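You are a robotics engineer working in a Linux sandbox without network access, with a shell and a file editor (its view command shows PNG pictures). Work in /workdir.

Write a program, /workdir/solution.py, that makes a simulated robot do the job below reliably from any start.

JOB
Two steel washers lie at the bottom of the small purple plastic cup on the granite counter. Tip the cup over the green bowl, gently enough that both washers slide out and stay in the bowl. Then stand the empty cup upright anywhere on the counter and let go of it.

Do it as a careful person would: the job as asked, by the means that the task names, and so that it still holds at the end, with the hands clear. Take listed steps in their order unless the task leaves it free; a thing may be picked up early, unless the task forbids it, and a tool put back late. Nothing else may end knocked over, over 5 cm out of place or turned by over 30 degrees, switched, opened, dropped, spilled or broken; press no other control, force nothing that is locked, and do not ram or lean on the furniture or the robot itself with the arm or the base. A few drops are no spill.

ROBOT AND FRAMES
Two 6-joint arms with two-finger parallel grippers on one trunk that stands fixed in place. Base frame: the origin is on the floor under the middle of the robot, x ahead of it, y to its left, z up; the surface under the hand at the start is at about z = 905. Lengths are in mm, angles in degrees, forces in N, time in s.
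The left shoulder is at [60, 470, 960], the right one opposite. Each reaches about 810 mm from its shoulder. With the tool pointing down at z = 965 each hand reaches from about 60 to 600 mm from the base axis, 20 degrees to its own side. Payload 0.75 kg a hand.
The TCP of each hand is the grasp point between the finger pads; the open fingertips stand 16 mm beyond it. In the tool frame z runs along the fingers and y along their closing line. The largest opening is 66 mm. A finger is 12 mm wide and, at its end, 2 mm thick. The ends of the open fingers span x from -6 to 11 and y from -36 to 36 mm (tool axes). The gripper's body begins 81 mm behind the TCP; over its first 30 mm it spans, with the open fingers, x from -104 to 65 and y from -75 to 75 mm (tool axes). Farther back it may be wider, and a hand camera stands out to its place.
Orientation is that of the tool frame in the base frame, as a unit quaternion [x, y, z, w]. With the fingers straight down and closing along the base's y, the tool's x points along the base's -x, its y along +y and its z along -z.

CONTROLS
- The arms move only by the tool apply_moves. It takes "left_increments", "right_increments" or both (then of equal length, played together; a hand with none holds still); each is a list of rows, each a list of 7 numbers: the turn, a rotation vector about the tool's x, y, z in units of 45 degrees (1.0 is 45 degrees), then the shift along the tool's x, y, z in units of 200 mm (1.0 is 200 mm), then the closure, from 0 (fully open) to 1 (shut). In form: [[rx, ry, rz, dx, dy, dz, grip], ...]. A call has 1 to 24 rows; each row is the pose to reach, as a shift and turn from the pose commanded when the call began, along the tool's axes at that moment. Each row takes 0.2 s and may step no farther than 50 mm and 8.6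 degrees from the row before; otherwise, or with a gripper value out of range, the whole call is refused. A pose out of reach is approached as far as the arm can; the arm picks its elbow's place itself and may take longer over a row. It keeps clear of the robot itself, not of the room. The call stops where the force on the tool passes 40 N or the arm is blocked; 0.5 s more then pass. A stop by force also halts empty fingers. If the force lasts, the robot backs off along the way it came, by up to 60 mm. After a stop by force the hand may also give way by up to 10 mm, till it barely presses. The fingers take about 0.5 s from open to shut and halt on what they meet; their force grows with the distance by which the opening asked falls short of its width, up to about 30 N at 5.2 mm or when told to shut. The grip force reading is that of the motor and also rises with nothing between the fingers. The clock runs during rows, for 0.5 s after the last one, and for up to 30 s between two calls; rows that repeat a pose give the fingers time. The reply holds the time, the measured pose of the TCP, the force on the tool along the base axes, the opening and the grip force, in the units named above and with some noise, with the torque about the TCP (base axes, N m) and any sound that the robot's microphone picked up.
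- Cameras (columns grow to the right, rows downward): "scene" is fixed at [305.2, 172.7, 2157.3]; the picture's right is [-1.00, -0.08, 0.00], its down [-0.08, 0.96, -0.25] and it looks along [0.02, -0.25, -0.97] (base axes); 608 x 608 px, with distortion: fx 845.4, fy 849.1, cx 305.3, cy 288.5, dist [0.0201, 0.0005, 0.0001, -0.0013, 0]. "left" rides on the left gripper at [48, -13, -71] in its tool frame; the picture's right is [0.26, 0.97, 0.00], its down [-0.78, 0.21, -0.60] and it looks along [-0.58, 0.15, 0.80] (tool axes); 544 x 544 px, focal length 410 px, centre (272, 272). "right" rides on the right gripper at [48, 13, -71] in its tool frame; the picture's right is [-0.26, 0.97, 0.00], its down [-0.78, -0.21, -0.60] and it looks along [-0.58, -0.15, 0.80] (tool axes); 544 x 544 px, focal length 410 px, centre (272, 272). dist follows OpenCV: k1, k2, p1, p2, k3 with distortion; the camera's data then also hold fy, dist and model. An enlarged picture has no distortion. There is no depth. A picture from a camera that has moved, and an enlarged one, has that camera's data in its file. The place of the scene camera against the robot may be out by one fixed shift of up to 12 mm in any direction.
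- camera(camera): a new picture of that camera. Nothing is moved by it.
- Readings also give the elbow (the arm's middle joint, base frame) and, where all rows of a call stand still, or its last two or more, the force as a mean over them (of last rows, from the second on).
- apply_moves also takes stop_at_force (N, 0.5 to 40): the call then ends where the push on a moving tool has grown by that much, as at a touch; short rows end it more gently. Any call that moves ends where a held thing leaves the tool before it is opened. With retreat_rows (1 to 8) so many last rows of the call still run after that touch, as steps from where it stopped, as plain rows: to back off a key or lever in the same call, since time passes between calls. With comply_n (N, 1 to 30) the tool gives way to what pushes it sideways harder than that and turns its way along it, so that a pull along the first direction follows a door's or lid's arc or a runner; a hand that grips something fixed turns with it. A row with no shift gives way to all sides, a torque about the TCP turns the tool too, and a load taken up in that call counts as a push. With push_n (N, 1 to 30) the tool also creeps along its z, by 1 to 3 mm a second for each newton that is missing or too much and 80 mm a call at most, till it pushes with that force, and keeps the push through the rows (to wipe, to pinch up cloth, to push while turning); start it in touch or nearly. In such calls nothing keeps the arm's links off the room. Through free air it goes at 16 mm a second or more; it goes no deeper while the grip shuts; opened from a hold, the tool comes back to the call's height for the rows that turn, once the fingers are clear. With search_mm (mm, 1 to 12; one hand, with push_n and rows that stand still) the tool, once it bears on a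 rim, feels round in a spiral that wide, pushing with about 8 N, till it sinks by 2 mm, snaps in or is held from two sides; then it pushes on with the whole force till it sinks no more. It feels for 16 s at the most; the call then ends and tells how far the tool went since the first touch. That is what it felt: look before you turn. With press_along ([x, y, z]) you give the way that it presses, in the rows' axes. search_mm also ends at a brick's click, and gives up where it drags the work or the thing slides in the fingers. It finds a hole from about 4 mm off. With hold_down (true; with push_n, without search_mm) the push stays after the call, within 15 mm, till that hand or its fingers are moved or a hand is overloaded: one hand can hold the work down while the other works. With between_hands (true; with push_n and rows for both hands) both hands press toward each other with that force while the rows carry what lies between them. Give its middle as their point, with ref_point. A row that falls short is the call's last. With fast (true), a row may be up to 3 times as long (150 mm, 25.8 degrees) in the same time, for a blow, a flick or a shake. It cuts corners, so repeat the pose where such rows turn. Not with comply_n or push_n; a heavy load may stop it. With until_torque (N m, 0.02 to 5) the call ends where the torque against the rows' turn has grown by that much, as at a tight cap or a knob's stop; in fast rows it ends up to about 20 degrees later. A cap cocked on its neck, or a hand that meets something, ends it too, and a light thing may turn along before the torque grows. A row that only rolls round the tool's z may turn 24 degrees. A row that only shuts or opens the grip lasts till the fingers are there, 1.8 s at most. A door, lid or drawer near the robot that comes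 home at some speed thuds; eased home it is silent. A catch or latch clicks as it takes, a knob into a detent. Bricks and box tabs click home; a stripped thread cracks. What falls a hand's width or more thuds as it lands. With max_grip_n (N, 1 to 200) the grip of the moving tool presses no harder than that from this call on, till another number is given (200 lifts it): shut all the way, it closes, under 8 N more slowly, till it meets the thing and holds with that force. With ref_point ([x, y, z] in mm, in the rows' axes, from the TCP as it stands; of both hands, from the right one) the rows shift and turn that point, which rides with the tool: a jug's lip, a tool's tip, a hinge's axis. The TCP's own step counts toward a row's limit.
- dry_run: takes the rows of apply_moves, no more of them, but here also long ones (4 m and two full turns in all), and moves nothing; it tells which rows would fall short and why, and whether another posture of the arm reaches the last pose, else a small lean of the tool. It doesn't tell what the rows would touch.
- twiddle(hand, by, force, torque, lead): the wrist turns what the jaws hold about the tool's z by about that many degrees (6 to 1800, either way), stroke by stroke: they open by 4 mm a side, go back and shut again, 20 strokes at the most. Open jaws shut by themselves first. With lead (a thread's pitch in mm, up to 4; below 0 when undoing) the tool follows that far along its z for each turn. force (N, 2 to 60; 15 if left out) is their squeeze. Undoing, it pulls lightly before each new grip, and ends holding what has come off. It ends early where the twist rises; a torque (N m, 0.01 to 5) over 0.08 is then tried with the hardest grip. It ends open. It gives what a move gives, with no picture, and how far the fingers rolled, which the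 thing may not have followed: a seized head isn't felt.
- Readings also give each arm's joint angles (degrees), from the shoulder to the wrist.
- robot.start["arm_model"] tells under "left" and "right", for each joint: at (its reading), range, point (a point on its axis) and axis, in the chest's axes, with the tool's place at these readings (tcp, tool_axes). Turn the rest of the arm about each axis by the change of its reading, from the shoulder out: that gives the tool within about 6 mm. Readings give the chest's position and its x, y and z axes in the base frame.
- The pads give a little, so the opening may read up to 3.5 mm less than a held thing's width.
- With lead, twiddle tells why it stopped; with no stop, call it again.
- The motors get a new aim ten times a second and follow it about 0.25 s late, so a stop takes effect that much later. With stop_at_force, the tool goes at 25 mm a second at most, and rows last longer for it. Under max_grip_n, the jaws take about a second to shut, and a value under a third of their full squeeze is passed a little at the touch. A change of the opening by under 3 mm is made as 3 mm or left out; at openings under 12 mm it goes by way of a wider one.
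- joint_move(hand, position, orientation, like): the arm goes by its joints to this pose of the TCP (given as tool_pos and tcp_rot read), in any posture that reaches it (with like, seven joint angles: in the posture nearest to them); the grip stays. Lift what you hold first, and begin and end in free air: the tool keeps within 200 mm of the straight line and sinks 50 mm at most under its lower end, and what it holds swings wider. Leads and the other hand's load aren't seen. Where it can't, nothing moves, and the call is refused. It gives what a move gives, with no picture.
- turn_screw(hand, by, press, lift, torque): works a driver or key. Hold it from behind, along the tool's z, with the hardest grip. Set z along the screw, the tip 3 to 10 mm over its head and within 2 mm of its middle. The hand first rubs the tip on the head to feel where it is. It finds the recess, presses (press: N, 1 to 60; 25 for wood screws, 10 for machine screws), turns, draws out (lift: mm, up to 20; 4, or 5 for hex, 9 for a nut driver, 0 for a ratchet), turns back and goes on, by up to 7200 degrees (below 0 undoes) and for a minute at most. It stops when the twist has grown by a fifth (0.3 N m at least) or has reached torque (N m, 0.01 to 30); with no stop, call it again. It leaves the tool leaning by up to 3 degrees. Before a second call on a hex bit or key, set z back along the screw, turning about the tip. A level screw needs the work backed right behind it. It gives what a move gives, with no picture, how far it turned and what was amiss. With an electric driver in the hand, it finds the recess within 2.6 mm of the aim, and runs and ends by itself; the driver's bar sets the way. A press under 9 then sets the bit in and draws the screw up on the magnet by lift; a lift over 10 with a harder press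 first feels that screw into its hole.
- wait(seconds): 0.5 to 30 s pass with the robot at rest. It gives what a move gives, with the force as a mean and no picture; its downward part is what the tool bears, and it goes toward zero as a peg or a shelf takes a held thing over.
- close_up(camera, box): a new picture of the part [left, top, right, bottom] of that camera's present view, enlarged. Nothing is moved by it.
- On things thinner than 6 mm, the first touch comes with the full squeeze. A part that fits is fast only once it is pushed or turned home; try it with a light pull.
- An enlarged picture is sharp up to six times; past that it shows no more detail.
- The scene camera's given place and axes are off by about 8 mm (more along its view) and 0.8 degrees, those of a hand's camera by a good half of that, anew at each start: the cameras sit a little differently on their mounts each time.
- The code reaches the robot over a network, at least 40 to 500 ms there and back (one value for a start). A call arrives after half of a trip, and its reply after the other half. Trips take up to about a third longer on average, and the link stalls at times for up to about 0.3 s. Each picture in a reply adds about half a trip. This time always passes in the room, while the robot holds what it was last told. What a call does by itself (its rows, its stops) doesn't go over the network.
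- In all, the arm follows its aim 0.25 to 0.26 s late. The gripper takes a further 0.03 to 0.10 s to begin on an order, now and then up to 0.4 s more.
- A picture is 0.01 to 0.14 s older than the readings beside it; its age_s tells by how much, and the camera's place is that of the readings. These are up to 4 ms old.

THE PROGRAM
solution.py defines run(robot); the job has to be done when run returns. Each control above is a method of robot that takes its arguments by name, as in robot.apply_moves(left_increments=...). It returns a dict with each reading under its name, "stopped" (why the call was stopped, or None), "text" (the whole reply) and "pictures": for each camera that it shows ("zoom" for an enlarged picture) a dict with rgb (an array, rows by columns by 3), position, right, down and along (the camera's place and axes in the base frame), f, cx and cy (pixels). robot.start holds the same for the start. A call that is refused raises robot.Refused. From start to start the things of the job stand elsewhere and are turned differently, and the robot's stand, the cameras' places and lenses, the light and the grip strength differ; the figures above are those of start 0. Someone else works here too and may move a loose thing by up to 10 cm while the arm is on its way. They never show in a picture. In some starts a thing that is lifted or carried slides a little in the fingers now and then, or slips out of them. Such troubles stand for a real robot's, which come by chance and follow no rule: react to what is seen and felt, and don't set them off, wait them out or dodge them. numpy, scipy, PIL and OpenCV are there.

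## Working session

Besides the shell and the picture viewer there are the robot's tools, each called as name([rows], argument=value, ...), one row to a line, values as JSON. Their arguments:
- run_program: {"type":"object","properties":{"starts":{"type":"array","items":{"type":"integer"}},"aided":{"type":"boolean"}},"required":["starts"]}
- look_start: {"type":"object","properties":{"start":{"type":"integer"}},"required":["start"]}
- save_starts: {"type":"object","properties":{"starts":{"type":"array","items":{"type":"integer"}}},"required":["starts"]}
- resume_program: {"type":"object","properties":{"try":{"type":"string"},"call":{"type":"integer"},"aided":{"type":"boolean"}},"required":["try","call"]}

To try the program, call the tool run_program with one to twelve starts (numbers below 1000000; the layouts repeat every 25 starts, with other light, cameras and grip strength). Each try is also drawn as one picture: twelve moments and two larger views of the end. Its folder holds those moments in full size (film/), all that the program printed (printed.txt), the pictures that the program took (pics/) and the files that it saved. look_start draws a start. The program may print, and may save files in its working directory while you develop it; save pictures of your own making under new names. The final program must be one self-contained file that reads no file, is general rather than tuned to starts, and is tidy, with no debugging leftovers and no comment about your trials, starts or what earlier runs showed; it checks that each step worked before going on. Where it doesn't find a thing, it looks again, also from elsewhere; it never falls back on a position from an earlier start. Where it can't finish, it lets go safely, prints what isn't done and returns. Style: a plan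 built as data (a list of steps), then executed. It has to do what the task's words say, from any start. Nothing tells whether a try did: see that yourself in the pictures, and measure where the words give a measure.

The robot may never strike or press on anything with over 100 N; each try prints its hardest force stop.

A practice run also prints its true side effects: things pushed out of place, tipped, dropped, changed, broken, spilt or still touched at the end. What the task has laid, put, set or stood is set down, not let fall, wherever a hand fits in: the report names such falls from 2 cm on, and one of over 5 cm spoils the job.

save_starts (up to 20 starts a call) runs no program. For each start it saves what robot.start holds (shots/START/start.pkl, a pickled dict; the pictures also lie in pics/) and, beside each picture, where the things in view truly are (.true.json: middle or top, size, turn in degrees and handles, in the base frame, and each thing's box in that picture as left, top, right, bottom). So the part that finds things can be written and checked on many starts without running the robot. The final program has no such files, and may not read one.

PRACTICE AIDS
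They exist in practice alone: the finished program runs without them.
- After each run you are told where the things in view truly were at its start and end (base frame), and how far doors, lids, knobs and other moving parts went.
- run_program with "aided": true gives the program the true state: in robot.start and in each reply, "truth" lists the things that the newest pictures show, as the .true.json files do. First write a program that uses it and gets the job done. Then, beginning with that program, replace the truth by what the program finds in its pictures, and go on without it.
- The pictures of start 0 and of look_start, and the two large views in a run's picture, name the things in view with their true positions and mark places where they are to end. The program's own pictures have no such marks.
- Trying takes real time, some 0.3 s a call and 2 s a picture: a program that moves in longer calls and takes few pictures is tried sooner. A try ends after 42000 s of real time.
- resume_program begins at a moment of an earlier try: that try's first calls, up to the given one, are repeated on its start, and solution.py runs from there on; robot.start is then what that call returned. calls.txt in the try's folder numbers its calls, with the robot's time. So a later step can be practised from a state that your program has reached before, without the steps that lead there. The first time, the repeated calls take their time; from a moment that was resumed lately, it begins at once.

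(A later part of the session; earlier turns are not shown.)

```bash
cd /workdir && cat solution.py | sed -n 520,980p
```

```text
    return cup @ make_pose([grip - behind * ahead + above * UP for behind, above in APPROACH], axes)


def grip_cost(arm, cup, bowl, heading, pitch):
    path = np.concatenate([[look_pose(arm, cup, CUP, heading)], approach_path(cup, heading, pitch)])
    strain = arm.strain(path)
    if strain < STRAIN_LIMIT and lift_needed(path, HAND, cup[2, 3], bowl_zone(bowl)).max() <= 0:
        return strain + (pitch - GRIP_PITCHES[0]) / 4
    return np.inf


def grip_choices(arm, cup, bowl, pitches=GRIP_PITCHES):
    """The (cost, heading, pitch) of the ways for an arm to take or leave the cup, the best first."""
    choices = [(grip_cost(arm, cup, bowl, heading, pitch), heading, pitch)
               for pitch in pitches for heading in arm.headings(cup[:3, 3])]
    return sorted(choice for choice in choices if np.isfinite(choice[0]))


def carry_path(start, end, held, bowl):
    """Up from start, across with the cup clear of the counter and the bowl, and down to end."""
    across = np.concatenate([[start], line(start, end, 14.0, 3.0)])
    lift = lift_needed(across, hand_with(held), bowl[2, 3] + 5, bowl_zone(bowl))
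    across = shifted(across, np.outer(ramped(np.maximum(lift, 0), 14.0), UP))
    return np.concatenate([line(start, across[0], 8.0), across[1:], line(across[-1], end, 8.0)])


def tipping_path(arm, held, bowl, heading, most):
    """From upright to a tilt of most, with the mouth as low over the bowl's middle as the hand allows."""
    pitch = grip_pitch(held)
    way = np.sign(arm.sense * arm.joints(look_pose(arm, bowl, BOWL, heading)[None])[0][0, 5])
    rolls = way * np.r_[np.arange(180, 84, -6.0), np.arange(84, 30, -2.0), np.arange(30, -1, -5.0)]
    rise = max(0.0, 2 * pitch + most - 180)
    axes = aim(heading, pitch - rise * np.clip(1 - np.abs(rolls) / 84, 0, 1), rolls)
    path = make_pose(-8.0 * turn("z", heading)[:, 0] - axes @ mouth(held), axes)
    lift = lift_needed(path, hand_with(held), 0.0, [(BOWL, np.eye(4))])
    lift[0] = max(lift[0], CUP_HEIGHT + BOWL[-1, 0] + MARGIN + 8)
    return bowl @ shifted(path, np.outer(ramped(lift, 5.0), UP))


def pour_choice(arm, start, held, bowl, wish=None):
    """The (cost, heading, carry path) of the best way to pour, near a heading wished for if any; or None."""
    choices = []
    for heading in arm.headings(bowl[:3, 3]):
        cost = arm.strain(look_pose(arm, bowl, BOWL, heading)[None])
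        if cost < STRAIN_LIMIT:
            tipping = tipping_path(arm, held, bowl, heading, POUR_TILTS[0])
            carry = carry_path(start, tipping[0], held, bowl)
            cost += arm.strain(np.concatenate([carry, tipping])) + 0.02 * len(carry)
            choices.append((cost if wish is None else cost + abs(heading - wish) / 8, heading, carry))
    return cheapest(choices)


def grip_on(cup, heading, pitch):
    """The tool's pose at a grip, and the cup's pose in the tool frame."""
    tool = approach_path(cup, heading, pitch)[-1]
    return tool, np.linalg.inv(tool) @ cup


def direct_choice(arms, cup, bowl, bound=np.inf):
    """The (cost, arm, heading, pitch, heading to pour) of the best grip that allows pouring; None if over bound."""
    best = None
    for arm in arms:
        for cost, heading, pitch in grip_choices(arm, cup, bowl):
            if cost >= bound:
                break
            pour = pour_choice(arm, *grip_on(cup, heading, pitch), bowl)
            if pour and cost + pour[0] < bound:
                bound = cost + pour[0]
                best = (bound, arm, heading, pitch, pour[1])
    return best


def stand_choice(arm, start, held, spot, bowl, pitch):
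    """The (cost, heading) of the best way for an arm that holds the cup to stand it on a spot; or None."""
    choices = []
    for cost, heading, _ in grip_choices(arm, spot, bowl, [pitch]):
        carry = carry_path(start, approach_path(spot, heading, pitch)[-1], held, bowl)
        choices.append((cost + arm.strain(carry) + abs(heading - bearing(start[:3, 2])) / 100, heading))
    return cheapest(choices)


def spot_choice(arm, start, held, spots, bowl, pitch):
    """The (cost, spot, heading) for standing the held cup on the first spot, or near it if that is much easier."""
    best, bound = None, np.inf
    for spot in spots:
        detour = np.linalg.norm((spot - spots[0])[:3, 3]) / 12
        if detour >= bound:
            continue
        stand = stand_choice(arm, start, held, spot, bowl, pitch)
        if stand and detour + stand[0] < bound:
            bound = detour + stand[0]
            best = (bound, spot, stand[1])
    return best


def relay_choice(arms, cup, bowl, spots, bound):
    """The (cost, arm, heading, pitch, spot) for first moving the cup to a better spot; None if over bound."""
    grips = [(arm, *choice) for arm in arms for choice in grip_choices(arm, cup, bowl)[:4]]
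    best = None
    for spot in spots:
        base = RELAY_COST + np.linalg.norm((spot - cup)[:3, 3]) / 100
        if not grips or base >= bound:
            break
        onward = direct_choice(arms, spot, bowl, (bound - base) / 2)
        if onward is None:
            continue
        for arm, cost, heading, pitch in grips:
            stand = stand_choice(arm, *grip_on(cup, heading, pitch), spot, bowl, pitch)
            if stand and base + cost + stand[0] + 2 * onward[0] < bound:
                bound = base + cost + stand[0] + 2 * onward[0]
                best = (bound, arm, heading, pitch, spot)
    return best


# ---------------------------------------------------------------- the job

class Thing:
    """The cup or the bowl: how it looks, and where it was last seen standing."""

    def __init__(self, name, shape, colour):
        self.name, self.shape, self.colour = name, shape, colour
        self.pose = None
        self.offset = np.zeros(3)       # from where the scene camera has it to where the hand has it
        self.measured = False

    def top(self, pose):
        return pose[:3, 3] + self.shape[-1, 0] * pose[:3, 2]

    def sight(self, view, guess=(0.0, 0.0)):
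        """Its pose in a distant picture, or None."""
        return find_level(view, self.colour, self.shape, make_pose([*guess, COUNTER_Z]))

    def track(self, scene):
        """Whether the scene camera shows that it has been moved; its pose then follows."""
        place = self.pose[:3, 3] - self.offset
        pose = self.sight(scene, place[:2])
        if pose is None or np.linalg.norm((pose[:3, 3] - place) * LEVEL) < 20:
            return False
        self.pose = shifted(self.pose, (pose[:3, 3] - place) * LEVEL)
        return True

    def measure(self, view, within):
        """Take its pose from a hand camera's picture, and return the change of its place."""
        pose = find_near(view, self.colour, self.shape, self.pose)
        if pose is None:
            raise Trouble(f"the hand camera does not show the {self.name}")
        off_centre = self.top(pose) - self.top(self.pose)
        if np.linalg.norm(off_centre) > CENTRED:
            pose = shifted(self.pose, off_centre)
        if np.linalg.norm(off_centre) > within or tilt(pose) > 18:
            raise Trouble(f"the {self.name} does not stand where it did")
        change, self.pose = (pose - self.pose)[:3, 3], pose
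        return change


class Job:
    """What is known of the cup and the bowl, and the steps that work on them."""

    def __init__(self, robot):
        self.robot = robot
        self.arms = [Arm(robot, side) for side in ("left", "right")]
        self.cup, self.bowl = Thing("cup", CUP, purple), Thing("bowl", BOWL, green)
        self.free = None                        # free places on the counter, as the scene camera has them
        self.arm = self.heading = self.pitch = self.pour_heading = None
        self.relay_spot = None                  # where the cup must go first, if no arm can do all
        self.held = None                        # the cup in the tool frame
        self.pours = 0
        self.stands = self.empty = self.steel = None    # as last seen; None when not known

    def done(self):
        return bool(self.pours and self.empty and self.stands and self.steel is not None)

    def shortcomings(self):
        steel = self.steel or 0.0
        return [text for missing, text in (
            (not self.pours, "the cup has not been tipped over the bowl"),
            (not self.empty, "the cup has not been seen empty"),
            (steel < 0.6, "no washer has been seen in the bowl"),
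            (0.6 <= steel < 1.15, "only one washer shows in the bowl; the other may be under it or on edge"),
            (not self.stands, "the cup has not been seen standing free on the counter")) if missing]

    # Seeing

    def scene(self):
        return View(self.robot.camera(camera="scene")["pictures"]["scene"])

    def vantages(self):
        """Each (picture, whether of the scene camera), with the hands moving out over the counter in turn."""
        yield self.scene(), True
        for arm in self.arms:
            for ahead, inward, heading in ((240, 120, 35.0), (280, 330, 20.0)):
                place = arm.shoulder + [ahead, arm.sense * inward, 260]
                arm.travel(make_pose(place, aim(arm.sense * heading, 90.0, 0.0)))
                yield self.scene(), True
                yield arm.look(), False
            arm.travel(arm.rest)

    def look_into(self, thing, heading):
        """Centre the hand camera over a thing, measure the thing from there and return the picture."""
        for _ in range(4):
            target = look_pose(self.arm, thing.pose, thing.shape, heading)
            if self.arm.strain(target[None]) > STRAIN_LIMIT:
                raise Trouble(f"the {thing.name} is out of this arm's reach")
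            self.arm.travel(target)
            scene = self.scene()
            moved = [self.cup.track(scene), self.bowl.track(scene)]
            if any(moved) and not self.empty:
                raise Trouble("something has been moved")
            view = self.arm.look()
            change = thing.measure(view, 80.0)
            thing.offset, thing.measured = thing.offset + change, True
            for other in (self.cup, self.bowl):
                if not other.measured:
                    other.offset, other.pose = other.offset + change, shifted(other.pose, change)
            if np.linalg.norm(change) <= CENTRED:
                return view
        raise Trouble(f"the hand camera could not be centred over the {thing.name}")

    def bowl_by_cup(self):
        """Where the bowl stands for a hand that is at the cup."""
        return shifted(upright(self.bowl.pose), self.cup.offset - self.bowl.offset)

    def spots(self, wish=None):
        """The cup's last place and other free ones, by their distance from that or from a spot wished for."""
        cup, bowl = self.cup.pose[:3, 3], self.bowl_by_cup()[:3, 3]
        places = np.vstack([cup, self.free + self.cup.offset])
        places = places[np.linalg.norm((places - bowl)[:, :2], axis=1) > BOWL[-1, 1] + CUP[-1, 1] + MARGIN]
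        return make_pose(places[np.argsort(np.linalg.norm(places - (cup if wish is None else wish[:3, 3]), axis=1))])

    def holding(self):
        return self.held is not None and 2 * CUP[0, 1] - 6 < self.arm.width < 2 * CUP[-1, 1] + 4

    def check_hold(self):
        """Make sure that the cup is in the fingers, note how it sits there and return the picture."""
        if not self.holding():
            raise Trouble("the cup is not in the fingers")
        view = self.arm.look()
        cup = find_near(view, purple, CUP, self.arm.pose @ self.held)
        if cup is not None:
            self.held = np.linalg.inv(self.arm.pose) @ cup
        return view

    # Steps

    def survey(self):
        """Find the cup, the bowl and the free counter afresh, from elsewhere too if need be."""
        missing, overview = [self.cup, self.bowl], None
        for view, fixed in self.vantages():
            overview = overview or view
            for thing in missing[:]:
                pose = thing.sight(view)
                if pose is not None:
                    thing.offset, thing.measured = thing.offset * LEVEL, False
                    thing.pose = shifted(pose, thing.offset * fixed)
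                    missing.remove(thing)
            if not missing:
                places = np.array([thing.pose[:3, 3] - thing.offset for thing in (self.cup, self.bowl)])
                self.free = free_places(overview, np.array([places[:, 0].min(), places[:, 1].mean(), COUNTER_Z]))
                return
        raise Trouble(f"no picture shows the {missing[0].name} standing on the counter")

    def choose_grip(self):
        """Choose the arm and its grip, and park the other arm."""
        cup, bowl = self.cup.pose, self.bowl_by_cup()
        direct = direct_choice(self.arms, cup, bowl)
        choice = relay_choice(self.arms, cup, bowl, self.spots(), direct[0] if direct else np.inf) or direct
        if choice is None:
            raise Trouble("no arm can bring the cup to the bowl")
        _, self.arm, self.heading, self.pitch, onward = choice
        self.pour_heading, self.relay_spot = (onward, None) if choice is direct else (None, onward)
        for arm in self.arms:
            if arm is not self.arm:
                arm.park()

    def look_into_bowl(self):
        self.steel = steel_in_bowl(self.look_into(self.bowl, self.pour_heading), self.bowl.pose)

    def look_into_cup(self):
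        self.empty = not washer_in_cup(self.look_into(self.cup, self.heading), self.cup.pose)
        self.stands = True

    def close_in(self):
        """Go down round the cup station by station, steering by the hand camera."""
        arm, cup = self.arm, self.cup
        for station in range(len(APPROACH)):
            path = approach_path(upright(cup.pose), self.heading, self.pitch)
            if lift_needed(path, HAND, cup.pose[2, 3], [(BOWL, self.bowl_by_cup())]).max() > 6:
                raise Trouble("the way to the cup is not free")
            path = approach_path(cup.pose, self.heading, self.pitch)
            if arm.strain(path) > STRAIN_LIMIT:
                raise Trouble("the cup is out of this arm's reach")
            arm.go(path[station], 10.0)
            cup.offset = cup.offset + cup.measure(arm.look(), 20.0)
            if station == 1 and self.bowl.track(self.scene()):
                raise Trouble("the bowl has been moved")
        grip = approach_path(cup.pose, self.heading, self.pitch)[-1]
        if np.linalg.norm((grip - arm.pose)[:3, 3]) > 3:
            arm.go(grip, 10.0)

    def pick_up(self):
        arm = self.arm
        arm.grip(1.0)
        self.held, self.stands = np.linalg.inv(arm.pose) @ self.cup.pose, None
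        self.check_hold()
        arm.follow(line(arm.goal, shifted(arm.goal, 20 * UP), 5.0))
        self.check_hold()

    def carry_to_bowl(self):
        """Carry the cup upright to over the bowl, following the bowl if it is moved."""
        arm, bowl = self.arm, self.bowl
        bowl.track(self.scene())
        for _ in range(3):
            choice = pour_choice(arm, arm.goal, self.held, bowl.pose, self.pour_heading)
            if choice is None:
                raise Trouble("this arm cannot pour into the bowl")
            _, self.pour_heading, carry = choice
            arm.follow(carry)
            view = self.check_hold()
            if not bowl.track(self.scene()):
                seen = find_level(view, green, BOWL, bowl.pose, 0.1, 301)
                if seen is None:
                    raise Trouble("the bowl is not under the cup")
                shift = (seen - bowl.pose)[:3, 3] * LEVEL
                bowl.pose = shifted(bowl.pose, shift)
                if np.linalg.norm(shift) < CENTRED:
                    return
        raise Trouble("the cup could not be brought over the bowl")

    def tip(self):
        """Tip the cup, slowly from where the washers may begin to slide, and right it again."""
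        arm, bowl = self.arm, self.bowl
        base = shifted(bowl.pose, max(0.0, (self.cup.pose - bowl.pose)[2, 3]) * UP)   # the higher of the two feet

        def tipping():
            paths = [tipping_path(arm, self.held, base, self.pour_heading, most) for most in POUR_TILTS]
            return paths[1 if self.pours and np.isfinite(arm.strain(paths[1])) else 0]

        def cup_tilt(tool):
            return tilt(np.linalg.inv(base) @ tool @ self.held)

        path = tipping()
        arm.go(path[0], 10.0)
        brink = np.argmax(cup_tilt(path) > 60)
        arm.follow(path[1:brink])
        self.check_hold()
        if bowl.track(self.scene()):
            raise Trouble("the bowl has been moved")
        path, self.empty, self.steel = tipping(), None, None
        for part in np.array_split(path[brink:], 3):
            arm.follow(part)
            self.check_hold()
        reached = cup_tilt(arm.pose)
        arm.follow(shifted(tipping()[np.r_[len(path) - 1:brink:-2, brink:-1:-1]], 12 * UP))
        if reached < 95:
            raise Trouble(f"the cup was tipped by only {reached:.0f} degrees")
        self.pours += 1
        self.check_hold()

    def set_down(self):
        """Carry the cup to a free spot and lower it onto the counter."""
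        self.bowl.track(self.scene())
        arm, bowl = self.arm, self.bowl_by_cup()

        def pitch():
            return max(grip_pitch(self.held), GRIP_PITCHES[0])

        def standing(height):
            axes = self.cup.pose[:3, :3] @ aim(self.heading, pitch())
            return make_pose(spot[:3, 3] + height * UP - axes @ self.held[:3, 3], axes)

        choice = spot_choice(arm, arm.goal, self.held, self.spots(self.relay_spot), bowl, pitch())
        if choice is None:
            raise Trouble("there is no free spot for the cup")
        _, spot, self.heading = choice
        arm.follow(carry_path(arm.goal, standing(22), self.held, bowl))
        self.check_hold()
        arm.follow(np.concatenate([line(arm.goal, standing(18), 4.0), line(standing(18), standing(6), 3.0)]))
        arm.lower_to_touch()
        self.check_hold()
        self.cup.pose = arm.pose @ self.held

    def let_go(self):
        """Open, draw back the way the hand came, and check that the cup stands."""
        self.open_and_leave()
        self.cup.measure(self.arm.look(), 25.0)
        self.stands = True

    def open_and_leave(self):
        if self.arm.closure > 0:
            self.arm.grip(0.0)
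        self.held = None
        self.arm.draw_back()


# ---------------------------------------------------------------- the plan

def search_plan(job):
    return [("find the cup and the bowl", job.survey),
            ("choose a grip", job.choose_grip)]


def work_plan(job):
    take = [("look into the cup", job.look_into_cup),
            ("close in on the cup", job.close_in),
            ("pick up the cup", job.pick_up)]
    if job.relay_spot is not None:
        return [*take,
                ("move the cup within reach", job.set_down),
                ("let go of the cup", job.let_go)]
    return [("look into the bowl", job.look_into_bowl),
            *take,
            ("carry the cup to the bowl", job.carry_to_bowl),
            ("tip the cup", job.tip),
            ("set the cup down", job.set_down),
            ("let go of the cup", job.let_go),
            ("check that the cup is empty", job.look_into_cup),
            ("check that the washers are in the bowl", job.look_into_bowl)]


def exit_plan(job):
    """The steps that leave the cup on the counter and the hands clear, from wherever the work ended."""
    steps = []
    if job.holding():
        steps.append(("set the cup down", job.set_down))
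    if job.arm and (job.held is not None or job.arm.is_low()):
        steps.append(("free the hand", job.open_and_leave))
    return steps + [(f"park the {arm.side} arm", arm.park) for arm in job.arms]


def execute(job, plan, until=lambda: False):
    """Carry out (name, step) pairs in order; false if one of them failed."""
    for name, step in plan:
        if until():
            break
        try:
            step()
        except (Trouble, ValueError, job.robot.Refused) as trouble:
            print(f"Could not {name}: {trouble}.")
            return False
    return True


def run(robot):
    job, vain_searches = Job(robot), 0
    for _ in range(ATTEMPTS):
        if execute(job, search_plan(job)):
            execute(job, work_plan(job), until=job.done)
        else:
            vain_searches += 1
        clear = any(execute(job, exit_plan(job)) for _ in range(3))
        if job.done() or not clear or vain_searches == 3:
            break
    shortcomings = job.shortcomings() + ([] if clear else ["the hands could not be brought clear"])
    print("Not done: " + "; ".join(shortcomings) + "." if shortcomings else
          "Done: both washers are in the bowl and the empty cup stands on the counter.")
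```

View /workdir/runs/020_start407/pics/073_right.png

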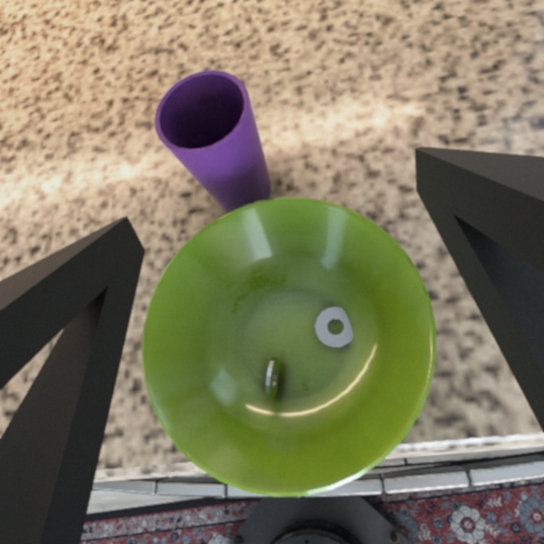

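run_program(starts=[424])

```text
start 424: the program ran to its end; ended at 85 s after 62 calls; force stops 0; side effects: none; picture: runs/022_start424/film.png
truly, at the start (base frame, mm): toy cup middle [400.0, 73.0, 957.0], turned -90.0 degrees; cereal bowl middle [524.0, -110.0, 944.0], turned -40.0 degrees; washer middle [400.0, 73.0, 921.0], turned -90.0 degrees; granite counter top [480.0, -200.0, 914.0], turned -90.0 degrees; toaster cancel button middle [516.0, 599.0, 961.0], slid to -0.0 (shut 0.0, open 3.0); toaster dial middle [510.0, 669.0, 961.0], turned to 120.0 degrees (shut 0.0, open 240.0); toaster lever middle [605.0, 635.0, 1023.0], slid to -0.0 (shut 0.0, open 60.0); toaster middle [645.0, 635.0, 1001.0], turned -90.0 degrees
truly, at the end (base frame, mm): toy cup middle [403.0, 72.0, 957.0], turned -82.0 degrees; cereal bowl middle [524.0, -110.0, 944.0], turned -40.0 degrees; washer middle [529.0, -79.0, 931.0], turned 114.0 degrees; washer middle [515.0, -111.0, 931.0], turned 131.0 degrees; granite counter top [480.0, -200.0, 914.0], turned -90.0 degrees; toaster cancel button middle [516.0, 599.0, 961.0], slid to -0.0 (shut 0.0, open 3.0); toaster dial middle [510.0, 669.0, 961.0], turned to 120.0 degrees (shut 0.0, open 240.0); toaster lever middle [605.0, 635.0, 1023.0], slid to -0.0 (shut 0.0, open 60.0); toaster middle [645.0, 635.0, 1001.0], turned -90.0 degrees
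truly, parts that move: toaster cancel button slides from 0 (shut) to 3 (open) mm: -0 at the start, -0 to -0 on the way, -0 at the end; toaster dial turns from 0 (shut) to 240 (open) degrees: 120 at the start, 120 to 120 on the way, 120 at the end; toaster lever slides from 0 (shut) to 60 (open) mm: -0 at the start, -0 to -0 on the way, -0 at the end
Done: both washers are in the bowl and the empty cup stands on the counter.
```

```bash
cd /workdir && for d in runs/020_* runs/021_*; do echo "$d: $(cat $d/printed.txt | tr '\n' '|')"; done; head -30 runs/021_start412/calls.txt | cut -c1-200; grep -il "thud\|sound" runs/02[01]_*/* 2>/dev/null | head
```

```text
runs/020_start400: Done: both washers are in the bowl and the empty cup stands on the counter.|
runs/020_start401: Done: both washers are in the bowl and the empty cup stands on the counter.|
runs/020_start402: Done: both washers are in the bowl and the empty cup stands on the counter.|
runs/020_start403: Done: both washers are in the bowl and the empty cup stands on the counter.|
runs/020_start404: Done: both washers are in the bowl and the empty cup stands on the counter.|
runs/020_start405: Done: both washers are in the bowl and the empty cup stands on the counter.|
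runs/020_start406: Done: both washers are in the bowl and the empty cup stands on the counter.|
runs/020_start407: Not done: only one washer shows in the bowl; the other may be under it or on edge.|
runs/020_start408: Done: both washers are in the bowl and the empty cup stands on the counter.|
runs/020_start409: Done: both washers are in the bowl and the empty cup stands on the counter.|
runs/020_start410: Done: both washers are in the bowl and the empty cup stands on the counter.|
runs/020_start411: Done: both washers are in the bowl and the empty cup stands on the counter.|
runs/021_start412: Done: both washers are in the bowl and the empty cup stands on the counter.|
runs/021_start413: Done: both washers are in the bowl and the empty cup stands on the counter.|
runs/021_start414: Done: both washers are in the bowl and the empty cup stands on the counter.|
runs/021_start415: Done: both washers are in the bowl and the empty cup stands on the counter.|
runs/021_start416: Done: both washers are in the bowl and the empty cup stands on the counter.|
runs/021_start417: Done: both washers are in the bowl and the empty cup stands on the counter.|
runs/021_start418: Done: both washers are in the bowl and the empty cup stands on the counter.|
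runs/021_start419: Done: both washers are in the bowl and the empty cup stands on the counter.|
runs/021_start420: Done: both washers are in the bowl and the empty cup stands on the counter.|
runs/021_start421: Done: both washers are in the bowl and the empty cup stands on the counter.|
runs/021_start422: Done: both washers are in the bowl and the empty cup stands on the counter.|
runs/021_start423: Done: both washers are in the bowl and the empty cup stands on the counter.|
1 0.1 s camera
2 4.4 s apply_moves
3 7.8 s apply_moves
4 7.9 s camera
5 8.3 s camera
6 9.6 s apply_moves
7 9.7 s camera
8 10.0 s camera
9 15.1 s apply_moves
10 15.2 s camera
11 15.6 s camera
12 17.9 s apply_moves
13 18.8 s apply_moves
14 18.9 s camera
15 20.9 s apply_moves
16 21.7 s apply_moves
17 21.8 s camera
18 22.1 s camera
19 23.6 s apply_moves
20 23.7 s camera
21 25.1 s apply_moves
22 25.2 s camera
23 26.2 s apply_moves
24 29.0 s apply_moves
25 29.1 s camera
26 30.8 s apply_moves
27 30.9 s camera
28 31.2 s camera
29 36.2 s apply_moves
30 36.3 s camera
```

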